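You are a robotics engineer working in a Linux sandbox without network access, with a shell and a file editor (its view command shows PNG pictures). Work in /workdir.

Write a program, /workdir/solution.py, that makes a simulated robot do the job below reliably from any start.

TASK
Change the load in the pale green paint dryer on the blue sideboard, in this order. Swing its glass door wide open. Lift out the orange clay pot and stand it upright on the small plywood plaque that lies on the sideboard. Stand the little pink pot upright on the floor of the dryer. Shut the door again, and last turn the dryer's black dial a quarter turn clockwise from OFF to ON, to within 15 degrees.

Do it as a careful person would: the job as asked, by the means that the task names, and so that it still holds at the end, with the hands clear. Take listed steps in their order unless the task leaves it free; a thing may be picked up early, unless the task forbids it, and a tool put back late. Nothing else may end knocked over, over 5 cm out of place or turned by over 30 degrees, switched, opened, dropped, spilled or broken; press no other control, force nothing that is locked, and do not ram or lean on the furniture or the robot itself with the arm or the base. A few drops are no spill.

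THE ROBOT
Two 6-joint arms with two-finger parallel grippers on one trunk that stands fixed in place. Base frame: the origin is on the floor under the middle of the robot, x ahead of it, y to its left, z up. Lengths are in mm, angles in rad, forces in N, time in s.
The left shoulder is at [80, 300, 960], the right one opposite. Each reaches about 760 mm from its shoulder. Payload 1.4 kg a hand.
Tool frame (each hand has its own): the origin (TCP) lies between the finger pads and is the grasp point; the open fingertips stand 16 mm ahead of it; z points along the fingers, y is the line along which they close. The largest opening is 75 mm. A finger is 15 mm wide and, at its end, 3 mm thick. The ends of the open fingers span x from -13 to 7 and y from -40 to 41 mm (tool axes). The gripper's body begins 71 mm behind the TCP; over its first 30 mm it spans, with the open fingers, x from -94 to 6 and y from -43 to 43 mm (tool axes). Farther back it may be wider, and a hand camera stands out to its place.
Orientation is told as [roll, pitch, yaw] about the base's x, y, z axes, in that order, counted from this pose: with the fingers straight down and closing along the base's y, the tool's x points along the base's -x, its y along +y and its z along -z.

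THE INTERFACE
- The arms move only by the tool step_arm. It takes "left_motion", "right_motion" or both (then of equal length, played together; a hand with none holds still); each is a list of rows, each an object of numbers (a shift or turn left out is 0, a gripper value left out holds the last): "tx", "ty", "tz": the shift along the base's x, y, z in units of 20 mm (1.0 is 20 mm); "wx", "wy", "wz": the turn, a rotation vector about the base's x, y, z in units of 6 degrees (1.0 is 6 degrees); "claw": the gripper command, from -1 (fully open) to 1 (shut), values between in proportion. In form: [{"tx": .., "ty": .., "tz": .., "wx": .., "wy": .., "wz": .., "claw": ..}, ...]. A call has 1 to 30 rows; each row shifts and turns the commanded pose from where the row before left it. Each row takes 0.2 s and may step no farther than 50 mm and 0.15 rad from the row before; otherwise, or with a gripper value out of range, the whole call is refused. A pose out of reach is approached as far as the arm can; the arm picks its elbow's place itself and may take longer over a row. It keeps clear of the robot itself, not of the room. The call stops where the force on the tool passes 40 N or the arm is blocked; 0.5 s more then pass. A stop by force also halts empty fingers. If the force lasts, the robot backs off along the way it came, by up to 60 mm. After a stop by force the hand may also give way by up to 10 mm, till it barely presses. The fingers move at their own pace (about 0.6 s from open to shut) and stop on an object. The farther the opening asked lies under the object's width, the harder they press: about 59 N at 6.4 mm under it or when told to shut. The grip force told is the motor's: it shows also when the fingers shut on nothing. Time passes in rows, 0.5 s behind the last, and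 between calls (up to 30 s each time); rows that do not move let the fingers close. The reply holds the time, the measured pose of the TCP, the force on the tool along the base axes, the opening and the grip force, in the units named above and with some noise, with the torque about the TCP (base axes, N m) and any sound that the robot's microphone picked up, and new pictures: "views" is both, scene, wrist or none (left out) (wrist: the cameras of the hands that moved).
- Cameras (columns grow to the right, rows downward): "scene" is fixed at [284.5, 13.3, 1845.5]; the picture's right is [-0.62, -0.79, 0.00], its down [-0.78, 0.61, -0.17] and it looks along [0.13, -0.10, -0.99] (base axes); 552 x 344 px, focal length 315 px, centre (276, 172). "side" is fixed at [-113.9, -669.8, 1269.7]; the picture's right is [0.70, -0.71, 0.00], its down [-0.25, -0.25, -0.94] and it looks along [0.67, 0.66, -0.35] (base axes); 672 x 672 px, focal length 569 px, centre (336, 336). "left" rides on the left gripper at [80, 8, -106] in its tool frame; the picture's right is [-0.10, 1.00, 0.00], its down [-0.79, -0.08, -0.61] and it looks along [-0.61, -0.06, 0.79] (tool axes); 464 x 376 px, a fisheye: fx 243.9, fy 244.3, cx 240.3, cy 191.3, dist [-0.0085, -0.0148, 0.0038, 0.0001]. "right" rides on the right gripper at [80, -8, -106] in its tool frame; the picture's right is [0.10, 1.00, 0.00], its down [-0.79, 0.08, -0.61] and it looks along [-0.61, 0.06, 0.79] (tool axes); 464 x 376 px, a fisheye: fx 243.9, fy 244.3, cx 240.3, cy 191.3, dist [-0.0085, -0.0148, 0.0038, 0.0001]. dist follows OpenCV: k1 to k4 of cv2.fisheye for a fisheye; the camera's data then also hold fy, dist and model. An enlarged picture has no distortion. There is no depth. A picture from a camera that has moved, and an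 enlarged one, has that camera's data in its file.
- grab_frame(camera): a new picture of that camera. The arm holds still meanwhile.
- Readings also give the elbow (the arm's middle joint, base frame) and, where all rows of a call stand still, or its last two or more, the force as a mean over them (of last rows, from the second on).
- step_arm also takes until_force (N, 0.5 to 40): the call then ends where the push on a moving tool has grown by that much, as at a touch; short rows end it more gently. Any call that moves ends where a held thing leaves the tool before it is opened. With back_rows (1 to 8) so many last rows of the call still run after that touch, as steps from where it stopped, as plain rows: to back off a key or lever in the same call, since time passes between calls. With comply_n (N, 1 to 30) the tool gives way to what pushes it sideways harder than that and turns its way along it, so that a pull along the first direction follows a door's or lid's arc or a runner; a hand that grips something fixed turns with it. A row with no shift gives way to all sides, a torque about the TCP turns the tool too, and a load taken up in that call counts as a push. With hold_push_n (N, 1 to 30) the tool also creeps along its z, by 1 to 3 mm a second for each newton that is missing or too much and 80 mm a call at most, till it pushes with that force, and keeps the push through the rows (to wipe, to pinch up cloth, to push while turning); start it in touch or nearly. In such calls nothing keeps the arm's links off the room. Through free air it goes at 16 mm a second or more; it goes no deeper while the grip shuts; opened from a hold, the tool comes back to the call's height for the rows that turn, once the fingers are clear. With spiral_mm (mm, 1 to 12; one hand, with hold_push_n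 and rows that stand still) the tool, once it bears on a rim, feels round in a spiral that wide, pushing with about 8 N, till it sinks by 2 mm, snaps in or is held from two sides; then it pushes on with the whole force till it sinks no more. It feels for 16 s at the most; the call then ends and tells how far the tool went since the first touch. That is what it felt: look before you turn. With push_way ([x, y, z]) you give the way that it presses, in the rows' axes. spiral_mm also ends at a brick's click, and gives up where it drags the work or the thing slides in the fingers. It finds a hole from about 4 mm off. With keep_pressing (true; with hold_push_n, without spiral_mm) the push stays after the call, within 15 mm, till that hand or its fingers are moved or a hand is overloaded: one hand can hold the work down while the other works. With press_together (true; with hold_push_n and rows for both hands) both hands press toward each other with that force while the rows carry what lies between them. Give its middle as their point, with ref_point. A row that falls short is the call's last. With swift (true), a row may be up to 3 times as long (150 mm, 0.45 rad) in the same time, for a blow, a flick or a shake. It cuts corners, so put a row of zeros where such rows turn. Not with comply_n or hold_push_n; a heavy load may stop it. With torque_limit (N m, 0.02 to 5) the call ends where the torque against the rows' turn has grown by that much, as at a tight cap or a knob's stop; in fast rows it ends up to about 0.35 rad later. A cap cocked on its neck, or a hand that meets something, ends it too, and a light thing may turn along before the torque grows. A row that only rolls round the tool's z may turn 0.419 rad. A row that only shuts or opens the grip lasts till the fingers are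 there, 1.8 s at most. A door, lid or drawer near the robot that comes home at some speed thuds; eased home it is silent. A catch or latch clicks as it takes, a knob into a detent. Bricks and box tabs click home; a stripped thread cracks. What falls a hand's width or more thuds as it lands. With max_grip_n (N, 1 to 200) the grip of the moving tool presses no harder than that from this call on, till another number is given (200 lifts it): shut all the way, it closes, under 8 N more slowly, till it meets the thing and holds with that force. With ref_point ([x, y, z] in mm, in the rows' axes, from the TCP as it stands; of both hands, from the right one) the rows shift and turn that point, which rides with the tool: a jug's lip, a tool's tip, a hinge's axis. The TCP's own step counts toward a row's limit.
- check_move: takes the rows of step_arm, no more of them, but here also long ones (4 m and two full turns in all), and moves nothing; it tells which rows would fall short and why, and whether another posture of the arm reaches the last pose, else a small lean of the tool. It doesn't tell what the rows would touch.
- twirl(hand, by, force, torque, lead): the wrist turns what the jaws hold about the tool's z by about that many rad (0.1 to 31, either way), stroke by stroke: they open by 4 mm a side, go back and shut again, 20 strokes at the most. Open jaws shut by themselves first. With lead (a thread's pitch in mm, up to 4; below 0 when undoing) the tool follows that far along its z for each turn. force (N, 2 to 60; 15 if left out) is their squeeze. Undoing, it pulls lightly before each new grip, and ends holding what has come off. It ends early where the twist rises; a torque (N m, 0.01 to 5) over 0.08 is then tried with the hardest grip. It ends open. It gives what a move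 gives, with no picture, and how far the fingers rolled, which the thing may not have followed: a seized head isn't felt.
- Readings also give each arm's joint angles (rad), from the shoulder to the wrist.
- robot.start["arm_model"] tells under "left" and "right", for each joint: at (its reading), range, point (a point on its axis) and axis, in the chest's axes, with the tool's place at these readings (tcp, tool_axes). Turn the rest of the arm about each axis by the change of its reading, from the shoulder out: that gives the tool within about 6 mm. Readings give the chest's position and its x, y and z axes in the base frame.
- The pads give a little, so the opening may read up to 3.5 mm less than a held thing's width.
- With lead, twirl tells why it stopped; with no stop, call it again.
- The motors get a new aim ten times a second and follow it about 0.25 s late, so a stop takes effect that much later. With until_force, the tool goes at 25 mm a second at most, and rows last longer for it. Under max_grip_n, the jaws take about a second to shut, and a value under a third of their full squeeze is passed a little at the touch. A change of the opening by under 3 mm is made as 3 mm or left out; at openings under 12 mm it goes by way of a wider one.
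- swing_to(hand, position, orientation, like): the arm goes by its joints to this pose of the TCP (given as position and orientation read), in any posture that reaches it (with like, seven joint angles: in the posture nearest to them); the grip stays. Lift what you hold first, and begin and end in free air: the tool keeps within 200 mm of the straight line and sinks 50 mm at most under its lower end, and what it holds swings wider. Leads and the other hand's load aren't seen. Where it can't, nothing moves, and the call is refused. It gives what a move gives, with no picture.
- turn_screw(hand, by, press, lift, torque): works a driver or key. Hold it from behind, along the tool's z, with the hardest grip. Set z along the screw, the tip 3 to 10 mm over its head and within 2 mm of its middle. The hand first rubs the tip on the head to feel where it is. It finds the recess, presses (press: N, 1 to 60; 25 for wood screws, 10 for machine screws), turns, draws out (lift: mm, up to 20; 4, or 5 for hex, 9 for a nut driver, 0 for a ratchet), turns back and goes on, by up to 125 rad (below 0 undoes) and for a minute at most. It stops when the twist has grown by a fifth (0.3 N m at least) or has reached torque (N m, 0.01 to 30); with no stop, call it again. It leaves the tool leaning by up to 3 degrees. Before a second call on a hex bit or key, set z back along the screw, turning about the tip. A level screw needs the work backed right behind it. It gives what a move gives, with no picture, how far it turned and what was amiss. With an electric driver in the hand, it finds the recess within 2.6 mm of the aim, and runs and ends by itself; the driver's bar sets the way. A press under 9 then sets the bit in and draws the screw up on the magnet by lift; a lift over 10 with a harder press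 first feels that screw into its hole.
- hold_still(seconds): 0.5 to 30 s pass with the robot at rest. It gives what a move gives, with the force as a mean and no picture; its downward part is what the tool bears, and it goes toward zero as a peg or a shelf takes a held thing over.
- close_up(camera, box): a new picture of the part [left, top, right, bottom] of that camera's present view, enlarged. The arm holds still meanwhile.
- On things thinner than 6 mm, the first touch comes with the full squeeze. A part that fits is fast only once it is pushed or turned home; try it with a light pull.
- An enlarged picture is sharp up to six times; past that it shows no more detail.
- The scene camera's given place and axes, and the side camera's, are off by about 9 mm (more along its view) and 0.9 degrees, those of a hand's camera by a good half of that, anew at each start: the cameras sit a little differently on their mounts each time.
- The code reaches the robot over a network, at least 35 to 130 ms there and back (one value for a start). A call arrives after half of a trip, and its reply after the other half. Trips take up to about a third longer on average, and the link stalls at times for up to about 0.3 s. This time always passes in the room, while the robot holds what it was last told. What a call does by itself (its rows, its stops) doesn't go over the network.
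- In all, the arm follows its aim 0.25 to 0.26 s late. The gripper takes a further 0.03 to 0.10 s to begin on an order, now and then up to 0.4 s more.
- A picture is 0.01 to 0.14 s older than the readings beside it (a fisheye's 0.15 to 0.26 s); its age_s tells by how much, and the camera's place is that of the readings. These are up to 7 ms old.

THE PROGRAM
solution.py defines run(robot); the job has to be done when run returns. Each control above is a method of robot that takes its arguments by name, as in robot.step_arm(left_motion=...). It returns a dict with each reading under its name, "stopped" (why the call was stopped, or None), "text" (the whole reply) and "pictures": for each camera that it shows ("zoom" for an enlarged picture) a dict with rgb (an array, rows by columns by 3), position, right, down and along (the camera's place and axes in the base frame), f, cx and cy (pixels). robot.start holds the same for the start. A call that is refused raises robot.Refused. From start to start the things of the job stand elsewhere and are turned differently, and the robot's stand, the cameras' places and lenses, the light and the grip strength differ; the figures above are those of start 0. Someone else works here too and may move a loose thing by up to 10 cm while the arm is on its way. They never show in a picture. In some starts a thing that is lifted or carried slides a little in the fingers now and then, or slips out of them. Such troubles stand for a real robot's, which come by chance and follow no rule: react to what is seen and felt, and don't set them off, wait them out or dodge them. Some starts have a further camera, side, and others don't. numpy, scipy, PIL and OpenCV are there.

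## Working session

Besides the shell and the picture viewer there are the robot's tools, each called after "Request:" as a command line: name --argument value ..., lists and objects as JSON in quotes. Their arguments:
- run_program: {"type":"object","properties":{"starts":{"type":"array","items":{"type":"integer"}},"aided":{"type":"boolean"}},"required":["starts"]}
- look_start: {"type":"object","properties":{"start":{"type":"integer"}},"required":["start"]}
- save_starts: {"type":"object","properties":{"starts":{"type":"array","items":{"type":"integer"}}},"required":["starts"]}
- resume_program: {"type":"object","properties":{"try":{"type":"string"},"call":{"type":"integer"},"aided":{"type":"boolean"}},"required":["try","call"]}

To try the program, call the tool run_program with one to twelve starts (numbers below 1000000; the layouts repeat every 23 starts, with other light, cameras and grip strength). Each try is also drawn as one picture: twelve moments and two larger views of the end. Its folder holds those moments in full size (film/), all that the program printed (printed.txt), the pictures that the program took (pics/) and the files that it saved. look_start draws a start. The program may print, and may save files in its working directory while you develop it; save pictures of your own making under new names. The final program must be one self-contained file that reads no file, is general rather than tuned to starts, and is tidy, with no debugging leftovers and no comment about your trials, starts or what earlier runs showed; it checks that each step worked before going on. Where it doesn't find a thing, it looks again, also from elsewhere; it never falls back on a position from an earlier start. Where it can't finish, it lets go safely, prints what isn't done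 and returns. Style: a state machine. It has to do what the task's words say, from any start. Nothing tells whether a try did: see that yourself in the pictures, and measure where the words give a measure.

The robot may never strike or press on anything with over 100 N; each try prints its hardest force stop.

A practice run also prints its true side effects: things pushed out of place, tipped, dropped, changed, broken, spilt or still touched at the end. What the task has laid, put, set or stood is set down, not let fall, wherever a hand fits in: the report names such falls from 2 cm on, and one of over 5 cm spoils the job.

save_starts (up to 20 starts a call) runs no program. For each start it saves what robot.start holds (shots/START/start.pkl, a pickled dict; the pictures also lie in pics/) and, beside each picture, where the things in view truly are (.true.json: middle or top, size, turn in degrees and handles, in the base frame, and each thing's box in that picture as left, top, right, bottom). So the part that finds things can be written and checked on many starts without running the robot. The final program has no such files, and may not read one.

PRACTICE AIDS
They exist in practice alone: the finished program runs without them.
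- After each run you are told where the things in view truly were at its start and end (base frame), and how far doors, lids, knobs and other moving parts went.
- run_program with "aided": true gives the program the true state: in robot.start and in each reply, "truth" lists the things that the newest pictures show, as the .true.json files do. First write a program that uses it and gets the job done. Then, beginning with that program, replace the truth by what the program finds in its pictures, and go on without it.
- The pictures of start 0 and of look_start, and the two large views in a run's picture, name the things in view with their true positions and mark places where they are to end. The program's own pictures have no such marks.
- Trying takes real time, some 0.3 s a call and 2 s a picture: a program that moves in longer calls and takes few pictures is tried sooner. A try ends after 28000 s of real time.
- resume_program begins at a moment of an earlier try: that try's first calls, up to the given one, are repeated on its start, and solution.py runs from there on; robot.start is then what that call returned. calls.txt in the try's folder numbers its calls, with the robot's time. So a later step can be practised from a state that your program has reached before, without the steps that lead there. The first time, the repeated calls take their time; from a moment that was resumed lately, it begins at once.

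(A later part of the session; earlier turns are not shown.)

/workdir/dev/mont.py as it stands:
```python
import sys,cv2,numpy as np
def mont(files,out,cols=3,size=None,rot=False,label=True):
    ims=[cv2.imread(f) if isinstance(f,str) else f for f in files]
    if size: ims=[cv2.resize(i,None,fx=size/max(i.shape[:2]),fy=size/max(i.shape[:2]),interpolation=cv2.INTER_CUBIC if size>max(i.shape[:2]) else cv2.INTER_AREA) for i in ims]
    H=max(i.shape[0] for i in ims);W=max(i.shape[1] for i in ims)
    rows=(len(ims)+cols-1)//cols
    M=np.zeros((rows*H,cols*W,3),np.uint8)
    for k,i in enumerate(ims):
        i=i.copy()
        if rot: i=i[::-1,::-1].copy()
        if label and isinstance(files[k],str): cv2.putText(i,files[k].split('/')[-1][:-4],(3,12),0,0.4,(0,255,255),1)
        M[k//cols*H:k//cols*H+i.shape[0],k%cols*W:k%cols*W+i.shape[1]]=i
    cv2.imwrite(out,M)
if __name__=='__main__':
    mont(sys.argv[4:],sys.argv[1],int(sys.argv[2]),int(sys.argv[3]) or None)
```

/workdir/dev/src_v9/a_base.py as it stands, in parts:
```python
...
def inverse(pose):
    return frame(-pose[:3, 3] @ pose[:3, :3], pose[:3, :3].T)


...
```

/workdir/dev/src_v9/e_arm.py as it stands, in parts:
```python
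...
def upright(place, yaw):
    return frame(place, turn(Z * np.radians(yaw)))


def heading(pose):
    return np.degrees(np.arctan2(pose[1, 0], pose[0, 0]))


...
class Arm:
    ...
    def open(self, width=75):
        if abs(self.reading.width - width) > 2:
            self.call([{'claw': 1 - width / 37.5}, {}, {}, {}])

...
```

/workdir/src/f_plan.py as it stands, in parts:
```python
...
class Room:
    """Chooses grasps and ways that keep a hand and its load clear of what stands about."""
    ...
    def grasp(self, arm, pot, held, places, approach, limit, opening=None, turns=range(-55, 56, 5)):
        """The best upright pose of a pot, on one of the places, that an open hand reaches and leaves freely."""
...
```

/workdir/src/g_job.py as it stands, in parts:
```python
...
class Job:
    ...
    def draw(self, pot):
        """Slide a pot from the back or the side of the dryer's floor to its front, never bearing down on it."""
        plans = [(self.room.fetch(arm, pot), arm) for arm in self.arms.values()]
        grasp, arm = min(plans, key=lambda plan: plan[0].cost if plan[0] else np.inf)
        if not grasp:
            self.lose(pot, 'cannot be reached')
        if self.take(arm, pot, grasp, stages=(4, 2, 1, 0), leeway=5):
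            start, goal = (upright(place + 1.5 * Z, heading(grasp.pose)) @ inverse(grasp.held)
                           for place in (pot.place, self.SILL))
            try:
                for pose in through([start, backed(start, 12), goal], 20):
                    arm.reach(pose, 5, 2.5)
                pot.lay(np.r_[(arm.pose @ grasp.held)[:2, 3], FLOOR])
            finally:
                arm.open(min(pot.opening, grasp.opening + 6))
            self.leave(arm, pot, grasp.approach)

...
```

Request:
run_program --starts '[172,173,174,175,176,177,178,179,180,181,182,183]'

```text
start 172: the program ran to its end; ended at 284 s after 128 calls; force stops 0; side effects: none; picture: runs/040_start172/film.png
truly, at the start (base frame, mm): dryer door middle [582.0, 104.0, 906.0], turned to 0.0 degrees (shut 0.0, open 110.0); spare clay pot middle [640.0, 100.0, 848.0], turned 90.0 degrees; spare plaque middle [527.0, -233.0, 803.0], turned -165.0 degrees; painted mini pot middle [615.0, -117.0, 820.0], turned -87.0 degrees; paint dryer top [660.0, 105.0, 820.0], turned 90.0 degrees; dryer dial middle [581.0, -30.0, 880.0], turned to 0.0 degrees (shut 0.0, open 90.0); paint dryer middle [675.0, 74.0, 902.0], turned -90.0 degrees
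truly, at the end (base frame, mm): dryer door middle [582.0, 103.0, 906.0], turned to 0.0 degrees (shut 0.0, open 110.0); spare clay pot middle [531.0, -234.0, 834.0], turned 41.0 degrees; spare plaque middle [527.0, -233.0, 803.0], turned -165.0 degrees; painted mini pot middle [626.0, 106.0, 840.0], turned -105.0 degrees; paint dryer top [660.0, 105.0, 820.0], turned 90.0 degrees; dryer dial middle [581.0, -30.0, 880.0], turned to 90.0 degrees (shut 0.0, open 90.0); lamp start key middle [680.0, -380.0, 902.0], slid to -0.0 (shut 0.0, open 3.0); lamp tray middle [677.0, -330.0, 821.0], slid to 0.0 (shut 0.0, open 115.0)
truly, parts that move: dryer door turns from 0 (shut) to 110 (open) degrees: 0 at the start, 0 to 105.1 on the way, 0 at the end; dryer dial turns from 0 (shut) to 90 (open) degrees: 0 at the start, 0 to 90 on the way, 90 at the end; lamp start key slides from 0 (shut) to 3 (open) mm: -0 at the start, -0 to -0 on the way, -0 at the end; lamp tray slides from 0 (shut) to 115 (open) mm: 0 at the start, 0 to 0 on the way, 0 at the end; dryer fan turns from 0 (shut) to 360 (open) degrees: 0 at the start, 0 to 35986.7 on the way, 35986.7 at the end; left sideboard door turns from 0 (shut) to 108 (open) degrees: 0 at the start, 0 to 0 on the way, 0 at the end; top sideboard drawer slides from 0 (shut) to 348 (open) mm: 0 at the start, 0 to 0 on the way, 0 at the end
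The job is done.

start 173: the program ran to its end; ended at 249 s after 105 calls; force stops 0; side effects: none; picture: runs/040_start173/film.png
truly, at the start (base frame, mm): dryer door middle [582.0, 54.0, 906.0], turned to 0.0 degrees (shut 0.0, open 110.0); spare clay pot middle [640.0, 50.0, 848.0], turned 90.0 degrees; spare plaque middle [563.0, -375.0, 803.0], turned -23.0 degrees; painted mini pot middle [526.0, -148.0, 820.0], turned -34.0 degrees; paint dryer top [660.0, 55.0, 820.0], turned 90.0 degrees; dryer dial middle [581.0, -80.0, 880.0], turned to 0.0 degrees (shut 0.0, open 90.0)
truly, at the end (base frame, mm): dryer door middle [582.0, 54.0, 906.0], turned to 0.0 degrees (shut 0.0, open 110.0); spare clay pot middle [561.0, -376.0, 834.0], turned 80.0 degrees; spare plaque middle [563.0, -375.0, 803.0], turned -23.0 degrees; painted mini pot middle [635.0, 56.0, 840.0], turned -50.0 degrees; dryer dial middle [581.0, -80.0, 880.0], turned to 90.0 degrees (shut 0.0, open 90.0); lamp start key middle [680.0, -430.0, 902.0], slid to -0.0 (shut 0.0, open 3.0)
truly, parts that move: dryer door turns from 0 (shut) to 110 (open) degrees: 0 at the start, 0 to 104.8 on the way, 0 at the end; dryer dial turns from 0 (shut) to 90 (open) degrees: 0 at the start, 0 to 90 on the way, 90 at the end; lamp start key slides from 0 (shut) to 3 (open) mm: -0 at the start, -0 to -0 on the way, -0 at the end; lamp tray slides from 0 (shut) to 115 (open) mm: 0 at the start, 0 to 0 on the way, 0 at the end; dryer fan turns from 0 (shut) to 360 (open) degrees: 0 at the start, 0 to 37186.4 on the way, 37186.4 at the end; left sideboard door turns from 0 (shut) to 108 (open) degrees: 0 at the start, 0 to 0 on the way, 0 at the end; top sideboard drawer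 slides from 0 (shut) to 348 (open) mm: 0 at the start, 0 to 0 on the way, 0 at the end; kitchen scale tare button slides from 0 (shut) to 2 (open) mm: -0 at the start, -0 to -0 on the way, -0 at the end
The job is done.

start 174: the program ran to its end; ended at 332 s after 145 calls; force stops 0; side effects: none; picture: runs/040_start174/film.png
truly, at the start (base frame, mm): dryer door middle [632.0, 54.0, 906.0], turned to 0.0 degrees (shut 0.0, open 110.0); spare clay pot middle [690.0, 50.0, 848.0], turned 90.0 degrees; spare plaque middle [596.0, -474.0, 803.0], turned -34.0 degrees; painted mini pot middle [633.0, -193.0, 820.0], turned -122.0 degrees; dryer dial middle [631.0, -80.0, 880.0], turned to 0.0 degrees (shut 0.0, open 90.0)
truly, at the end (base frame, mm): dryer door middle [632.0, 53.0, 906.0], turned to 0.0 degrees (shut 0.0, open 110.0); spare clay pot middle [589.0, -472.0, 834.0], turned 24.0 degrees; spare plaque middle [596.0, -474.0, 803.0], turned -34.0 degrees; painted mini pot middle [683.0, 59.0, 840.0], turned -80.0 degrees; paint dryer top [710.0, 55.0, 820.0], turned 90.0 degrees; dryer dial middle [631.0, -80.0, 880.0], turned to 90.0 degrees (shut 0.0, open 90.0)
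truly, parts that move: dryer door turns from 0 (shut) to 110 (open) degrees: 0 at the start, 0 to 104.9 on the way, 0 at the end; dryer dial turns from 0 (shut) to 90 (open) degrees: 0 at the start, 0 to 90 on the way, 90 at the end; lamp start key slides from 0 (shut) to 3 (open) mm: -0 at the start, -0 to -0 on the way, -0 at the end; lamp tray slides from 0 (shut) to 115 (open) mm: 0 at the start, 0 to 0 on the way, 0 at the end; dryer fan turns from 0 (shut) to 360 (open) degrees: 0 at the start, 0 to 35057 on the way, 35057 at the end; left sideboard door turns from 0 (shut) to 108 (open) degrees: 0 at the start, 0 to 0 on the way, 0 at the end; top sideboard drawer slides from 0 (shut) to 348 (open) mm: 0 at the start, 0 to 0 on the way, 0 at the end; dial turns from 0 (shut) to 355 (open) degrees: 0 at the start, 0 to 0 on the way, 0 at the end
The job is done.

start 175: the program ran to its end; ended at 321 s after 133 calls; force stops 0; side effects: none; picture: runs/040_start175/film.png
truly, at the start (base frame, mm): dryer door middle [632.0, 54.0, 906.0], turned to 0.0 degrees (shut 0.0, open 110.0); spare clay pot middle [690.0, 50.0, 848.0], turned 90.0 degrees; spare plaque middle [576.0, -400.0, 803.0], turned -117.0 degrees; painted mini pot middle [573.0, -289.0, 820.0], turned 103.0 degrees; paint dryer top [710.0, 55.0, 820.0], turned 90.0 degrees; dryer dial middle [631.0, -80.0, 880.0], turned to 0.0 degrees (shut 0.0, open 90.0)
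truly, at the end (base frame, mm): dryer door middle [633.0, 54.0, 906.0], turned to 0.0 degrees (shut 0.0, open 110.0); spare clay pot middle [577.0, -397.0, 834.0], turned 63.0 degrees; spare plaque middle [576.0, -400.0, 803.0], turned -117.0 degrees; painted mini pot middle [680.0, 36.0, 840.0], turned 107.0 degrees; paint dryer top [710.0, 55.0, 820.0], turned 90.0 degrees; dryer dial middle [631.0, -80.0, 880.0], turned to 90.0 degrees (shut 0.0, open 90.0)
truly, parts that move: dryer door turns from 0 (shut) to 110 (open) degrees: 0 at the start, 0 to 110 on the way, 0 at the end; dryer dial turns from 0 (shut) to 90 (open) degrees: 0 at the start, 0 to 90 on the way, 90 at the end; lamp start key slides from 0 (shut) to 3 (open) mm: -0 at the start, -0 to -0 on the way, -0 at the end; lamp tray slides from 0 (shut) to 115 (open) mm: 0 at the start, 0 to 0 on the way, 0 at the end; dryer fan turns from 0 (shut) to 360 (open) degrees: 0 at the start, 0 to 35326.9 on the way, 35326.9 at the end; left sideboard door turns from 0 (shut) to 108 (open) degrees: 0 at the start, 0 to 0 on the way, 0 at the end; top sideboard drawer slides from 0 (shut) to 348 (open) mm: 0 at the start, 0 to 0 on the way, 0 at the end; kitchen scale tare button slides from 0 (shut) to 2 (open) mm: -0 at the start, -0 to -0 on the way, -0 at the end
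The job is done.

start 176: the program ran to its end; ended at 251 s after 105 calls; force stops 0; side effects: none; picture: runs/040_start176/film.png
truly, at the start (base frame, mm): dryer door middle [582.0, 104.0, 906.0], turned to 0.0 degrees (shut 0.0, open 110.0); spare clay pot middle [640.0, 100.0, 848.0], turned 90.0 degrees; spare plaque middle [557.0, -248.0, 803.0], turned 13.0 degrees; painted mini pot middle [512.0, -110.0, 820.0], turned 34.0 degrees; paint dryer top [660.0, 105.0, 820.0], turned 90.0 degrees; dryer dial middle [581.0, -30.0, 880.0], turned to 0.0 degrees (shut 0.0, open 90.0)
truly, at the end (base frame, mm): dryer door middle [582.0, 104.0, 906.0], turned to 0.0 degrees (shut 0.0, open 110.0); spare clay pot middle [553.0, -249.0, 834.0], turned 85.0 degrees; spare plaque middle [557.0, -248.0, 803.0], turned 13.0 degrees; painted mini pot middle [631.0, 106.0, 840.0], turned 72.0 degrees; paint dryer top [660.0, 105.0, 820.0], turned 90.0 degrees; dryer dial middle [581.0, -30.0, 880.0], turned to 90.0 degrees (shut 0.0, open 90.0); lamp start key middle [680.0, -380.0, 902.0], slid to -0.0 (shut 0.0, open 3.0); lamp tray middle [677.0, -330.0, 821.0], slid to 0.0 (shut 0.0, open 115.0); UV resin lamp middle [710.0, -330.0, 850.0], turned -90.0 degrees
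truly, parts that move: dryer door turns from 0 (shut) to 110 (open) degrees: 0 at the start, 0 to 106.2 on the way, 0 at the end; dryer dial turns from 0 (shut) to 90 (open) degrees: 0 at the start, 0 to 90 on the way, 90 at the end; dryer fan turns from 0 (shut) to 360 (open) degrees: 0 at the start, 0 to 35746.8 on the way, 35746.8 at the end; lamp start key slides from 0 (shut) to 3 (open) mm: -0 at the start, -0 to -0 on the way, -0 at the end; lamp tray slides from 0 (shut) to 115 (open) mm: 0 at the start, 0 to 0 on the way, 0 at the end; left sideboard door turns from 0 (shut) to 108 (open) degrees: 0 at the start, 0 to 0 on the way, 0 at the end; top sideboard drawer slides from 0 (shut) to 348 (open) mm: 0 at the start, 0 to 0 on the way, 0 at the end; kitchen scale tare button slides from 0 (shut) to 2 (open) mm: -0 at the start, -0 to -0 on the way, -0 at the end
The job is done.

start 177: the program ran to its end; ended at 265 s after 110 calls; force stops 0; side effects: none; picture: runs/040_start177/film.png
truly, at the start (base frame, mm): dryer door middle [632.0, 54.0, 906.0], turned to 0.0 degrees (shut 0.0, open 110.0); spare clay pot middle [690.0, 50.0, 848.0], turned 90.0 degrees; spare plaque middle [602.0, -412.0, 803.0], turned -19.0 degrees; painted mini pot middle [583.0, -117.0, 820.0], turned -103.0 degrees; paint dryer top [710.0, 55.0, 820.0], turned 90.0 degrees; dryer dial middle [631.0, -80.0, 880.0], turned to 0.0 degrees (shut 0.0, open 90.0)
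truly, at the end (base frame, mm): dryer door middle [632.0, 54.0, 906.0], turned to 0.0 degrees (shut 0.0, open 110.0); spare clay pot middle [596.0, -413.0, 834.0], turned 67.0 degrees; spare plaque middle [602.0, -412.0, 803.0], turned -19.0 degrees; painted mini pot middle [680.0, 56.0, 840.0], turned -95.0 degrees; paint dryer top [710.0, 55.0, 820.0], turned 90.0 degrees; dryer dial middle [631.0, -80.0, 880.0], turned to 90.0 degrees (shut 0.0, open 90.0)
truly, parts that move: dryer door turns from 0 (shut) to 110 (open) degrees: 0 at the start, 0 to 105.4 on the way, 0 at the end; dryer dial turns from 0 (shut) to 90 (open) degrees: 0 at the start, 0 to 90 on the way, 90 at the end; lamp start key slides from 0 (shut) to 3 (open) mm: -0 at the start, -0 to -0 on the way, -0 at the end; lamp tray slides from 0 (shut) to 115 (open) mm: 0 at the start, 0 to 0 on the way, 0 at the end; dryer fan turns from 0 (shut) to 360 (open) degrees: 0 at the start, 0 to 35866.7 on the way, 35866.7 at the end; left sideboard door turns from 0 (shut) to 108 (open) degrees: 0 at the start, 0 to 0 on the way, 0 at the end; top sideboard drawer slides from 0 (shut) to 348 (open) mm: 0 at the start, 0 to 0 on the way, 0 at the end; kitchen scale tare button slides from 0 (shut) to 2 (open) mm: -0 at the start, -0 to -0 on the way, -0 at the end
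The job is done.

start 178: the program ran to its end; ended at 316 s after 135 calls; force stops 0; side effects: none; picture: runs/040_start178/film.png
truly, at the start (base frame, mm): dryer door middle [632.0, 4.0, 906.0], turned to 0.0 degrees (shut 0.0, open 110.0); spare clay pot middle [690.0, 0.0, 848.0], turned 90.0 degrees; spare plaque middle [598.0, -441.0, 803.0], turned 41.0 degrees; painted mini pot middle [626.0, -272.0, 820.0], turned 17.0 degrees; dryer dial middle [631.0, -130.0, 880.0], turned to 0.0 degrees (shut 0.0, open 90.0)
truly, at the end (base frame, mm): dryer door middle [632.0, 5.0, 906.0], turned to 0.0 degrees (shut 0.0, open 110.0); spare clay pot middle [593.0, -443.0, 834.0], turned 65.0 degrees; spare plaque middle [598.0, -441.0, 803.0], turned 41.0 degrees; painted mini pot middle [678.0, -9.0, 840.0], turned 23.0 degrees; paint dryer top [710.0, 6.0, 820.0], turned 89.0 degrees; dryer dial middle [629.0, -128.0, 880.0], turned to 90.0 degrees (shut 0.0, open 90.0)
truly, parts that move: dryer door turns from 0 (shut) to 110 (open) degrees: 0 at the start, 0 to 110 on the way, 0 at the end; dryer dial turns from 0 (shut) to 90 (open) degrees: 0 at the start, 0 to 90 on the way, 90 at the end; lamp start key slides from 0 (shut) to 3 (open) mm: -0 at the start, -0 to -0 on the way, -0 at the end; lamp tray slides from 0 (shut) to 115 (open) mm: 0 at the start, 0 to 0 on the way, 0 at the end; dryer fan turns from 0 (shut) to 360 (open) degrees: 0 at the start, -0.4 to 35056.6 on the way, 35056.6 at the end; left sideboard door turns from 0 (shut) to 108 (open) degrees: 0 at the start, 0 to 0 on the way, 0 at the end; top sideboard drawer slides from 0 (shut) to 348 (open) mm: 0 at the start, 0 to 0 on the way, 0 at the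 end; kitchen scale tare button slides from 0 (shut) to 2 (open) mm: -0 at the start, -0 to -0 on the way, -0 at the end
The job is done.

start 179: the program ran to its end; ended at 303 s after 129 calls; force stops 0; side effects: none; picture: runs/040_start179/film.png
truly, at the start (base frame, mm): dryer door middle [632.0, 54.0, 906.0], turned to 0.0 degrees (shut 0.0, open 110.0); spare clay pot middle [690.0, 50.0, 848.0], turned 90.0 degrees; spare plaque middle [601.0, -325.0, 803.0], turned 167.0 degrees; painted mini pot middle [634.0, -231.0, 820.0], turned 123.0 degrees; dryer dial middle [631.0, -80.0, 880.0], turned to 0.0 degrees (shut 0.0, open 90.0)
truly, at the end (base frame, mm): dryer door middle [632.0, 53.0, 906.0], turned to 0.0 degrees (shut 0.0, open 110.0); spare clay pot middle [603.0, -327.0, 834.0], turned 40.0 degrees; spare plaque middle [601.0, -325.0, 803.0], turned 167.0 degrees; painted mini pot middle [676.0, 36.0, 840.0], turned 156.0 degrees; paint dryer top [709.0, 55.0, 820.0], turned 90.0 degrees; dryer dial middle [631.0, -80.0, 880.0], turned to 90.0 degrees (shut 0.0, open 90.0)
truly, parts that move: dryer door turns from 0 (shut) to 110 (open) degrees: 0 at the start, 0 to 104.3 on the way, 0 at the end; dryer dial turns from 0 (shut) to 90 (open) degrees: 0 at the start, 0 to 90 on the way, 90 at the end; lamp start key slides from 0 (shut) to 3 (open) mm: -0 at the start, -0 to -0 on the way, -0 at the end; lamp tray slides from 0 (shut) to 115 (open) mm: 0 at the start, 0 to 0 on the way, 0 at the end; dryer fan turns from 0 (shut) to 360 (open) degrees: 0 at the start, -0.1 to 35416.8 on the way, 35416.8 at the end; left sideboard door turns from 0 (shut) to 108 (open) degrees: 0 at the start, 0 to 0 on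 the way, 0 at the end; top sideboard drawer slides from 0 (shut) to 348 (open) mm: 0 at the start, 0 to 0 on the way, 0 at the end; kitchen scale tare button slides from 0 (shut) to 2 (open) mm: -0 at the start, -0 to -0 on the way, -0 at the end
The job is done.

start 180: the program ran to its end; ended at 256 s after 110 calls; force stops 0; side effects: none; picture: runs/040_start180/film.png
truly, at the start (base frame, mm): dryer door middle [632.0, 4.0, 906.0], turned to 0.0 degrees (shut 0.0, open 110.0); spare clay pot middle [690.0, 0.0, 848.0], turned 90.0 degrees; spare plaque middle [563.0, -497.0, 803.0], turned -96.0 degrees; painted mini pot middle [656.0, -275.0, 820.0], turned -153.0 degrees; paint dryer top [710.0, 5.0, 820.0], turned 90.0 degrees; dryer dial middle [631.0, -130.0, 880.0], turned to 0.0 degrees (shut 0.0, open 90.0)
truly, at the end (base frame, mm): dryer door middle [632.0, 4.0, 906.0], turned to 0.0 degrees (shut 0.0, open 110.0); spare clay pot middle [557.0, -493.0, 834.0], turned 61.0 degrees; spare plaque middle [563.0, -497.0, 803.0], turned -96.0 degrees; painted mini pot middle [680.0, -12.0, 840.0], turned -155.0 degrees; paint dryer top [710.0, 5.0, 820.0], turned 90.0 degrees; dryer dial middle [631.0, -130.0, 880.0], turned to 90.0 degrees (shut 0.0, open 90.0)
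truly, parts that move: dryer door turns from 0 (shut) to 110 (open) degrees: 0 at the start, 0 to 104.4 on the way, 0 at the end; dryer dial turns from 0 (shut) to 90 (open) degrees: 0 at the start, 0 to 90 on the way, 90 at the end; lamp start key slides from 0 (shut) to 3 (open) mm: -0 at the start, -0 to -0 on the way, -0 at the end; lamp tray slides from 0 (shut) to 115 (open) mm: 0 at the start, 0 to 0 on the way, 0 at the end; dryer fan turns from 0 (shut) to 360 (open) degrees: 0 at the start, 0 to 34877 on the way, 34877 at the end; left sideboard door turns from 0 (shut) to 108 (open) degrees: 0 at the start, 0 to 0 on the way, 0 at the end; top sideboard drawer slides from 0 (shut) to 348 (open) mm: 0 at the start, 0 to 0 on the way, 0 at the end; kitchen scale tare button slides from 0 (shut) to 2 (open) mm: -0 at the start, -0 to -0 on the way, -0 at the end
The job is done.

start 181: the program ran to its end; ended at 232 s after 101 calls; force stops 0; side effects: none; picture: runs/040_start181/film.png
truly, at the start (base frame, mm): dryer door middle [632.0, 104.0, 906.0], turned to 0.0 degrees (shut 0.0, open 110.0); spare clay pot middle [690.0, 100.0, 848.0], turned 90.0 degrees; spare plaque middle [586.0, -194.0, 803.0], turned 101.0 degrees; painted mini pot middle [568.0, -30.0, 820.0], turned -12.0 degrees; dryer dial middle [631.0, -30.0, 880.0], turned to 0.0 degrees (shut 0.0, open 90.0); lamp tray middle [727.0, -330.0, 821.0], slid to 0.0 (shut 0.0, open 115.0); UV resin lamp middle [760.0, -330.0, 850.0], turned -90.0 degrees; top sideboard drawer middle [698.0, -450.0, 628.0], slid to 0.0 (shut 0.0, open 348.0); kitchen scale tare button middle [584.0, -675.0, 819.0], slid to -0.0 (shut 0.0, open 2.0); kitchen scale middle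 [670.0, -620.0, 809.0], turned -90.0 degrees
truly, at the end (base frame, mm): dryer door middle [632.0, 104.0, 906.0], turned to 0.0 degrees (shut 0.0, open 110.0); spare clay pot middle [582.0, -194.0, 834.0], turned 51.0 degrees; spare plaque middle [586.0, -194.0, 803.0], turned 101.0 degrees; painted mini pot middle [678.0, 105.0, 840.0], turned 14.0 degrees; dryer dial middle [631.0, -30.0, 880.0], turned to 90.0 degrees (shut 0.0, open 90.0)
truly, parts that move: dryer door turns from 0 (shut) to 110 (open) degrees: 0 at the start, 0 to 104.8 on the way, 0 at the end; dryer dial turns from 0 (shut) to 90 (open) degrees: 0 at the start, 0 to 90 on the way, 90 at the end; lamp tray slides from 0 (shut) to 115 (open) mm: 0 at the start, 0 to 0 on the way, 0 at the end; top sideboard drawer slides from 0 (shut) to 348 (open) mm: 0 at the start, 0 to 0 on the way, 0 at the end; kitchen scale tare button slides from 0 (shut) to 2 (open) mm: -0 at the start, -0 to -0 on the way, -0 at the end; lamp start key slides from 0 (shut) to 3 (open) mm: -0 at the start, -0 to -0 on the way, -0 at the end; dryer fan turns from 0 (shut) to 360 (open) degrees: 0 at the start, 0 to 37306.4 on the way, 37306.4 at the end; left sideboard door turns from 0 (shut) to 108 (open) degrees: 0 at the start, 0 to 0 on the way, 0 at the end
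The job is done.

start 182: the program ran to its end; ended at 294 s after 121 calls; force stops 0; side effects: none; picture: runs/040_start182/film.png
truly, at the start (base frame, mm): dryer door middle [632.0, 54.0, 906.0], turned to 0.0 degrees (shut 0.0, open 110.0); spare clay pot middle [690.0, 50.0, 848.0], turned 90.0 degrees; spare plaque middle [605.0, -451.0, 803.0], turned -38.0 degrees; painted mini pot middle [562.0, -118.0, 820.0], turned -20.0 degrees; paint dryer top [710.0, 55.0, 820.0], turned 90.0 degrees; dryer dial middle [631.0, -80.0, 880.0], turned to 0.0 degrees (shut 0.0, open 90.0)
truly, at the end (base frame, mm): dryer door middle [632.0, 54.0, 906.0], turned to 0.0 degrees (shut 0.0, open 110.0); spare clay pot middle [600.0, -450.0, 834.0], turned 22.0 degrees; spare plaque middle [605.0, -451.0, 803.0], turned -38.0 degrees; painted mini pot middle [685.0, 55.0, 840.0], turned 14.0 degrees; paint dryer top [710.0, 55.0, 820.0], turned 90.0 degrees; dryer dial middle [631.0, -80.0, 880.0], turned to 90.0 degrees (shut 0.0, open 90.0)
truly, parts that move: dryer door turns from 0 (shut) to 110 (open) degrees: 0 at the start, 0 to 105.7 on the way, 0 at the end; dryer dial turns from 0 (shut) to 90 (open) degrees: 0 at the start, 0 to 90 on the way, 90 at the end; lamp start key slides from 0 (shut) to 3 (open) mm: -0 at the start, -0 to -0 on the way, -0 at the end; lamp tray slides from 0 (shut) to 115 (open) mm: 0 at the start, 0 to 0 on the way, 0 at the end; dryer fan turns from 0 (shut) to 360 (open) degrees: 0 at the start, 0 to 35296.9 on the way, 35296.9 at the end; left sideboard door turns from 0 (shut) to 108 (open) degrees: 0 at the start, 0 to 0 on the way, 0 at the end; top sideboard drawer slides from 0 (shut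) to 348 (open) mm: 0 at the start, 0 to 0 on the way, 0 at the end; dial turns from 0 (shut) to 355 (open) degrees: 0 at the start, 0 to 0 on the way, 0 at the end
The job is done.

start 183: the program ran to its end; ended at 305 s after 128 calls; force stops 0; side effects: none; picture: runs/040_start183/film.png
truly, at the start (base frame, mm): dryer door middle [632.0, 4.0, 906.0], turned to 0.0 degrees (shut 0.0, open 110.0); spare clay pot middle [690.0, 0.0, 848.0], turned 90.0 degrees; spare plaque middle [579.0, -425.0, 803.0], turned 43.0 degrees; painted mini pot middle [684.0, -268.0, 820.0], turned 77.0 degrees; paint dryer top [710.0, 5.0, 820.0], turned 90.0 degrees; dryer dial middle [631.0, -130.0, 880.0], turned to 0.0 degrees (shut 0.0, open 90.0)
truly, at the end (base frame, mm): dryer door middle [632.0, 3.0, 906.0], turned to 0.0 degrees (shut 0.0, open 110.0); spare clay pot middle [579.0, -428.0, 834.0], turned 62.0 degrees; spare plaque middle [579.0, -425.0, 803.0], turned 43.0 degrees; painted mini pot middle [680.0, 3.0, 840.0], turned 127.0 degrees; paint dryer top [710.0, 5.0, 820.0], turned 90.0 degrees; dryer dial middle [631.0, -130.0, 880.0], turned to 90.0 degrees (shut 0.0, open 90.0)
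truly, parts that move: dryer door turns from 0 (shut) to 110 (open) degrees: 0 at the start, 0 to 104.5 on the way, 0 at the end; dryer dial turns from 0 (shut) to 90 (open) degrees: 0 at the start, 0 to 90 on the way, 90 at the end; lamp start key slides from 0 (shut) to 3 (open) mm: -0 at the start, -0 to -0 on the way, -0 at the end; lamp tray slides from 0 (shut) to 115 (open) mm: 0 at the start, 0 to 0 on the way, 0 at the end; dryer fan turns from 0 (shut) to 360 (open) degrees: 0 at the start, 0 to 35686.8 on the way, 35686.8 at the end; left sideboard door turns from 0 (shut) to 108 (open) degrees: 0 at the start, 0 to 0 on the way, 0 at the end; top sideboard drawer slides from 0 (shut) to 348 (open) mm: 0 at the start, 0 to 0 on the way, 0 at the end; kitchen scale tare button slides from 0 (shut) to 2 (open) mm: -0 at the start, -0 to -0 on the way, -0 at the end
The job is done.
```

```bash
cd /workdir/dev; for r in 040_start175 040_start178; do ls ../runs/$r/film | tr '\n' ' '; ls ../runs/$r/pics/*left.png | xargs -n1 basename | cut -c1-3 | head -16 | tr '\n' ' '; echo; done; python - <<'EOF'
import cv2,glob,numpy as np
from mont import mont
ims=[]
for r in ('040_start175','040_start178'):
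    fs=sorted(glob.glob(f'../runs/{r}/pics/*left.png'))[5:13]
    for f in fs:
        im=cv2.imread(f)[::-1,::-1]; im=(255*(im/255)**.7).astype(np.uint8); im=cv2.resize(im,None,fx=.62,fy=.62,interpolation=cv2.INTER_AREA); cv2.putText(im,r[-3:]+' '+f.split('/')[-1][:3],(3,14),0,.45,(0,255,255),1); ims.append(im)
mont(ims,'v.png',4)
EOF
```

```text
00_0s.png 01_23s.png 02_41s.png 03_67s.png 04_88s.png 05_106s.png 06_134s.png 07_163s.png 08_195s.png 09_229s.png 10_275s.png 11_321s.png 000 002 014 016 027 032 043 044 047 050 061 135 137 146 
00_0s.png 01_24s.png 02_42s.png 03_65s.png 04_86s.png 05_105s.png 06_127s.png 07_151s.png 08_189s.png 09_224s.png 10_267s.png 11_316s.png 000 002 014 016 027 032 043 046 048 069 138 140 150 
```

View /workdir/dev/v.png

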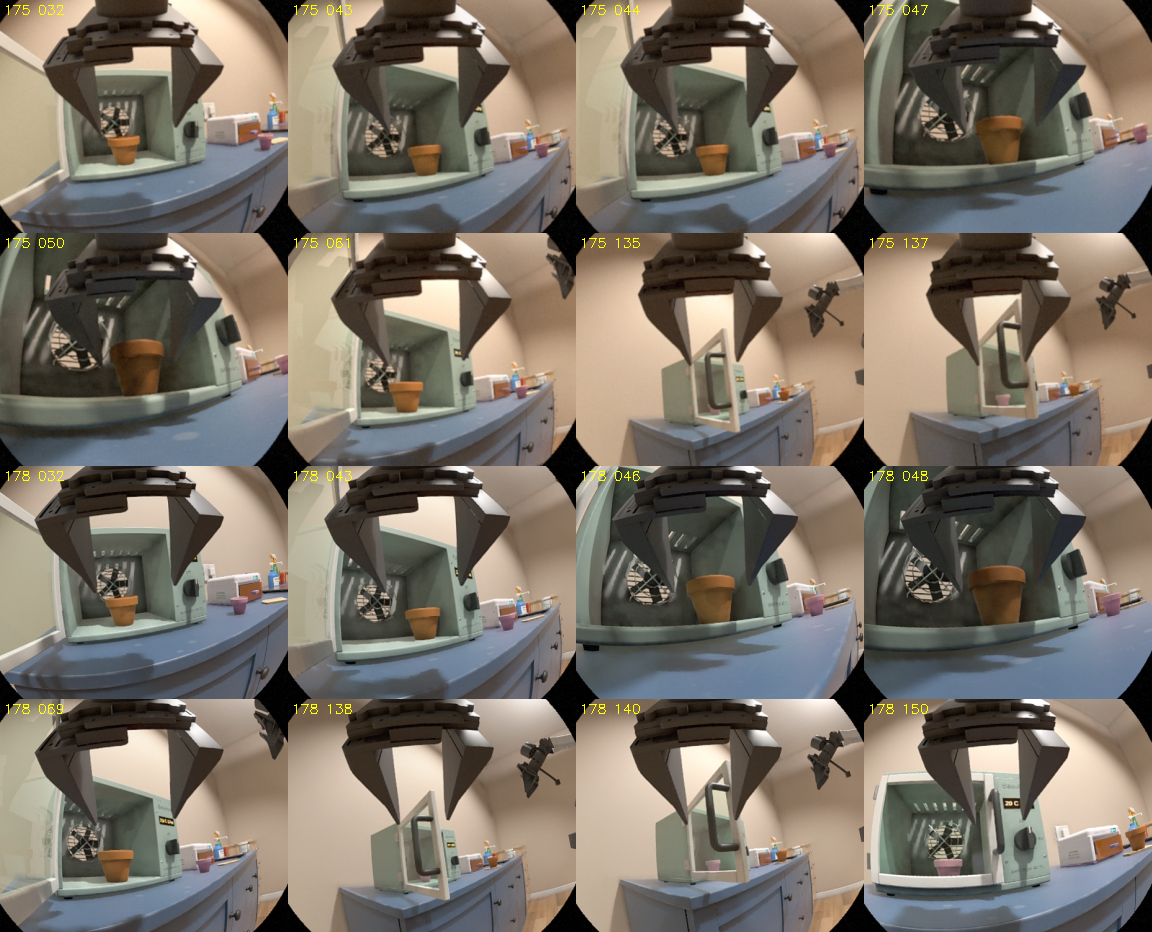

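```bash
cd /workdir; python - <<'EOF'
s=open('src/g_job.py').read()
old="""            start, goal = (upright(place + 1.5 * Z, heading(grasp.pose)) @ inverse(grasp.held)
                           for place in (pot.place, self.SILL))
"""
new="""            put = self.room.grasp(arm, pot, grasp.held, [self.SILL + Z], grasp.approach, Room.BRUSHING) or grasp
            start, goal = (upright(place + 1.5 * Z, heading(end.pose)) @ inverse(grasp.held)
                           for place, end in ((pot.place, grasp), (self.SILL, put)))
"""
assert old in s; open('src/g_job.py','w').write(s.replace(old,new))
EOF
dev/mk.sh; cat dev/deep.py
```

```text
def harness(j, rec):
    """Development only: put the clay pot somewhere deep in the dryer before the job goes on."""
    rng = np.random.default_rng(int(abs(rec.start['left_position'][0] * 1000 + rec.start['right_position'][1] * 77 + rec.start['left_contact_force'][0] * 1234)))
    real = j.unload
    def unload():
        j.unload = real
        pot = j.clay; j.seek(pot)
        for _ in range(80):
            goal = np.array([rng.uniform(30, 135), rng.uniform(-55, 65), 20.])
            if not 50 < apart(goal, [50, 0, 0]) < 100: continue
            here = pot.place; pot.place = goal
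            plans = [(j.room.fetch(a, pot), a) for a in j.arms.values()]; pot.place = here
            g, arm = min(plans, key=lambda plan: plan[0].cost if plan[0] else np.inf)
            if not g: continue
            P0 = frame(pot.place, g.pose[:3, :3]) @ inverse(g.held)
            if -inverse(g.held)[0, 3] > 17 and j.room.clearances(through([backed(P0, *st) for st in Room.DEEP], 8), hand(g.opening), pot).min() > 1.5: break
        g0 = g._replace(pose=frame(pot.place, g.pose[:3, :3]))
        if j.take(arm, pot, g0):
            P = g.pose @ inverse(g.held)
            [arm.reach(shifted(q, Z), 4, 3) for q in through([arm.pose, backed(P, 15), P], 25)]; arm.open(g.opening); pot.lay(goal)
            j.leave(arm, pot, Room.DEEP)
        rec.note('HARNESS', goal, rec.true(pot.name), show=True)
        pot.lay(np.array([50, 0, 20.]))
        return real
    j.unload = unload
    j.load = lambda: None
```

Request:
run_program --starts '[128,175,178]' --aided true

```text
start 128: the program ran to its end; ended at 345 s after 152 calls; force stops 0; side effects: none; picture: runs/041_start128/film.png
truly, at the start (base frame, mm): dryer door middle [632.0, 54.0, 906.0], turned to 0.0 degrees (shut 0.0, open 110.0); spare clay pot middle [690.0, 50.0, 848.0], turned 90.0 degrees; spare plaque middle [596.0, -474.0, 803.0], turned -34.0 degrees; painted mini pot middle [633.0, -193.0, 820.0], turned -122.0 degrees; paint dryer top [710.0, 55.0, 820.0], turned 90.0 degrees; dryer dial middle [631.0, -80.0, 880.0], turned to 0.0 degrees (shut 0.0, open 90.0)
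truly, at the end (base frame, mm): dryer door middle [632.0, 54.0, 906.0], turned to 0.0 degrees (shut 0.0, open 110.0); spare clay pot middle [597.0, -475.0, 834.0], turned 19.0 degrees; spare plaque middle [596.0, -474.0, 803.0], turned -34.0 degrees; painted mini pot middle [679.0, 76.0, 840.0], turned -78.0 degrees; paint dryer top [710.0, 55.0, 820.0], turned 90.0 degrees; dryer dial middle [631.0, -80.0, 880.0], turned to 90.0 degrees (shut 0.0, open 90.0)
truly, parts that move: dryer door turns from 0 (shut) to 110 (open) degrees: 0 at the start, 0 to 104.6 on the way, 0 at the end; dryer dial turns from 0 (shut) to 90 (open) degrees: 0 at the start, 0 to 90 on the way, 90 at the end; lamp start key slides from 0 (shut) to 3 (open) mm: -0 at the start, -0 to -0 on the way, -0 at the end; lamp tray slides from 0 (shut) to 115 (open) mm: 0 at the start, 0 to 0 on the way, 0 at the end; dryer fan turns from 0 (shut) to 360 (open) degrees: 0 at the start, 0 to 35656.8 on the way, 35656.8 at the end; left sideboard door turns from 0 (shut) to 108 (open) degrees: 0 at the start, 0 to 0 on the way, 0 at the end; top sideboard drawer slides from 0 (shut) to 348 (open) mm: 0 at the start, 0 to 0 on the way, 0 at the end; dial turns from 0 (shut) to 355 (open) degrees: 0 at the start, 0 to 0 on the way, 0 at the end
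[24 59s] take left orange pot [52.2 -0.1 19.5] 298/y-2/p27/h28/r0/a4/s0
[45 95s] take right orange pot [-56.9 -18.8  -0.1] 12/y32/p37/h29/r0/a4/s0
[72 158s] take right pink pot [  -7.  -242.6   -0.4] 78/y15/p37/h25/r0/a4/s0
[91 199s] take left pink pot [-54.6 -18.8  -0.2] 169/y-28/p30/h24/r0/a4/s0
The job is done.
calls 153 time 345.3

start 175: the program ran to its end; ended at 250 s after 105 calls; force stops 0; side effects: none; picture: runs/041_start175/film.png
truly, at the start (base frame, mm): dryer door middle [632.0, 54.0, 906.0], turned to 0.0 degrees (shut 0.0, open 110.0); spare clay pot middle [690.0, 50.0, 848.0], turned 90.0 degrees; spare plaque middle [576.0, -400.0, 803.0], turned -117.0 degrees; painted mini pot middle [573.0, -289.0, 820.0], turned 103.0 degrees; paint dryer top [710.0, 55.0, 820.0], turned 90.0 degrees; dryer dial middle [631.0, -80.0, 880.0], turned to 0.0 degrees (shut 0.0, open 90.0)
truly, at the end (base frame, mm): dryer door middle [632.0, 54.0, 906.0], turned to 0.0 degrees (shut 0.0, open 110.0); spare clay pot middle [578.0, -396.0, 834.0], turned 73.0 degrees; spare plaque middle [576.0, -400.0, 803.0], turned -117.0 degrees; painted mini pot middle [678.0, 54.0, 840.0], turned 118.0 degrees; paint dryer top [710.0, 55.0, 820.0], turned 90.0 degrees; dryer dial middle [631.0, -80.0, 880.0], turned to 90.0 degrees (shut 0.0, open 90.0)
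truly, parts that move: dryer door turns from 0 (shut) to 110 (open) degrees: 0 at the start, 0 to 104.7 on the way, 0 at the end; dryer dial turns from 0 (shut) to 90 (open) degrees: 0 at the start, 0 to 90 on the way, 90 at the end; lamp start key slides from 0 (shut) to 3 (open) mm: -0 at the start, -0 to -0 on the way, -0 at the end; lamp tray slides from 0 (shut) to 115 (open) mm: 0 at the start, 0 to 0 on the way, 0 at the end; dryer fan turns from 0 (shut) to 360 (open) degrees: 0 at the start, 0 to 35656.8 on the way, 35656.8 at the end; left sideboard door turns from 0 (shut) to 108 (open) degrees: 0 at the start, 0 to 0 on the way, 0 at the end; top sideboard drawer slides from 0 (shut) to 348 (open) mm: 0 at the start, 0 to 0 on the way, 0 at the end; kitchen scale tare button slides from 0 (shut) to 2 (open) mm: -0 at the start, -0 to -0 on the way, -0 at the end
[24 59s] take right orange pot [48.2  0.4 20.6] 274/y5/p24/h35/r0/a4/s-0
[47 113s] take right pink pot [ -67.8 -340.3   -0.1] 186/y1/p30/h24/r0/a4/s0
The job is done.
calls 106 time 249.7

start 178: the program ran to its end; ended at 259 s after 110 calls; force stops 0; side effects: none; picture: runs/041_start178/film.png
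truly, at the start (base frame, mm): dryer door middle [632.0, 4.0, 906.0], turned to 0.0 degrees (shut 0.0, open 110.0); spare clay pot middle [690.0, 0.0, 848.0], turned 90.0 degrees; spare plaque middle [598.0, -441.0, 803.0], turned 41.0 degrees; painted mini pot middle [626.0, -272.0, 820.0], turned 17.0 degrees; dryer dial middle [631.0, -130.0, 880.0], turned to 0.0 degrees (shut 0.0, open 90.0)
truly, at the end (base frame, mm): dryer door middle [632.0, 3.0, 906.0], turned to 0.0 degrees (shut 0.0, open 110.0); spare clay pot middle [595.0, -444.0, 834.0], turned 57.0 degrees; spare plaque middle [598.0, -441.0, 803.0], turned 41.0 degrees; painted mini pot middle [675.0, 7.0, 840.0], turned 20.0 degrees; paint dryer top [710.0, 5.0, 820.0], turned 90.0 degrees; dryer dial middle [631.0, -130.0, 880.0], turned to 90.0 degrees (shut 0.0, open 90.0)
truly, parts that move: dryer door turns from 0 (shut) to 110 (open) degrees: 0 at the start, 0 to 105 on the way, 0 at the end; dryer dial turns from 0 (shut) to 90 (open) degrees: 0 at the start, 0 to 90 on the way, 90 at the end; lamp start key slides from 0 (shut) to 3 (open) mm: -0 at the start, -0 to -0 on the way, -0 at the end; lamp tray slides from 0 (shut) to 115 (open) mm: 0 at the start, 0 to 0 on the way, 0 at the end; dryer fan turns from 0 (shut) to 360 (open) degrees: 0 at the start, 0 to 36316.6 on the way, 36316.6 at the end; left sideboard door turns from 0 (shut) to 108 (open) degrees: 0 at the start, 0 to 0 on the way, 0 at the end; top sideboard drawer slides from 0 (shut) to 348 (open) mm: 0 at the start, 0 to 0 on the way, 0 at the end; kitchen scale tare button slides from 0 (shut) to 2 (open) mm: -0 at the start, -0 to -0 on the way, -0 at the end
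[24 59s] take right orange pot [49.8 -0.1 19.6] 300/y10/p27/h28/r0/a4/s0
[40 93s] SLID orange pot [ 5.  -1.1  3.2  0.   3.3 -0. ] err [0.5 0.6 1.6]
[54 121s] take right pink pot [ -13.8 -272.6    0.2] 174/y3/p30/h24/r0/a4/s0
The job is done.
calls 111 time 258.8
```

```bash
cd /workdir; ls; ls dev src; cat dev/mk.sh; wc -l src/*.py; diff -r dev/src_v9 src
```

```text
dev
pics
runs
shots
solution.py
src
start0
dev:
_all.py
a.png
allr.pkl
allr2.pkl
b.png
ba.py
ba2.py
clay.png
clay_known.png
clay_moved.png
clay_new.png
collect6.py
data.py
deep.py
fall.png
final_v1.py
final_v2.py
final_v3.py
final_v4.py
fit.py
fp.pkl
gather.py
geo.py
h0.png
h1.png
h2.png
h3.png
h4.png
ih2.pkl
ih_log.png
ih_slid.png
ih_still.png
inhand.pkl
kin.py
lay.py
lib.py
looks.pkl
m0.png
m1.png
mk.sh
mont.py
moved.png
near.py
o1.txt
o2.txt
o3.pkl
par.pkl
pink.png
pink_known.png
pink_moved.png
pink_new.png
plaque.png
plaque_known.png
plaque_moved.png
plaque_new.png
probe.py
rep.py
src_v1
src_v2
src_v3
src_v4
src_v5
src_v6
src_v7
src_v8
src_v9
swung.py
t1.py
t10.py
t11.py
t12.py
t13.py
t14.py
t15.py
t16.py
t17.py
t18.py
t19.py
t2.py
t20.py
t21.py
t22.py
t23.py
t24.py
t25.py
t26.py
t27.py
t3.py
t30.py
t31.py
t32.py
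t33.py
t34.py
t4.py
t40.py
t41.py
t42.py
t43.py
t44.py
t45.py
t46.py
t47.py
t48.py
t49.py
t5.py
t50.py
t51.py
t52.py
t53.py
t54.py
t55.py
t56.py
t57.py
t58.py
t59.py
t6.py
t7.py
t8.py
t9.py
tip.py
v.png
v1.py
v2.py
v3.py
v4.py
v5.py
x1.py
x2.py

src:
a_base.py
b_pic.py
c_site.py
d_things.py
e_arm.py
f_plan.py
g_job.py
z_dev.py
#!/bin/bash
cd /workdir; cat src/[a-y]_*.py > solution.py; [ "$1" = final ] || cat src/z_dev.py >> solution.py; python -c "import solution"
  174 src/a_base.py
  206 src/b_pic.py
  245 src/c_site.py
  221 src/d_things.py
  150 src/e_arm.py
  233 src/f_plan.py
  437 src/g_job.py
   74 src/z_dev.py
 1740 total
diff -r dev/src_v9/g_job.py src/g_job.py
327,328c327,329
<             start, goal = (upright(place + 1.5 * Z, heading(grasp.pose)) @ inverse(grasp.held)
<                            for place in (pot.place, self.SILL))
---
>             put = self.room.grasp(arm, pot, grasp.held, [self.SILL + Z], grasp.approach, Room.BRUSHING) or grasp
>             start, goal = (upright(place + 1.5 * Z, heading(end.pose)) @ inverse(grasp.held)
>                            for place, end in ((pot.place, grasp), (self.SILL, put)))
```

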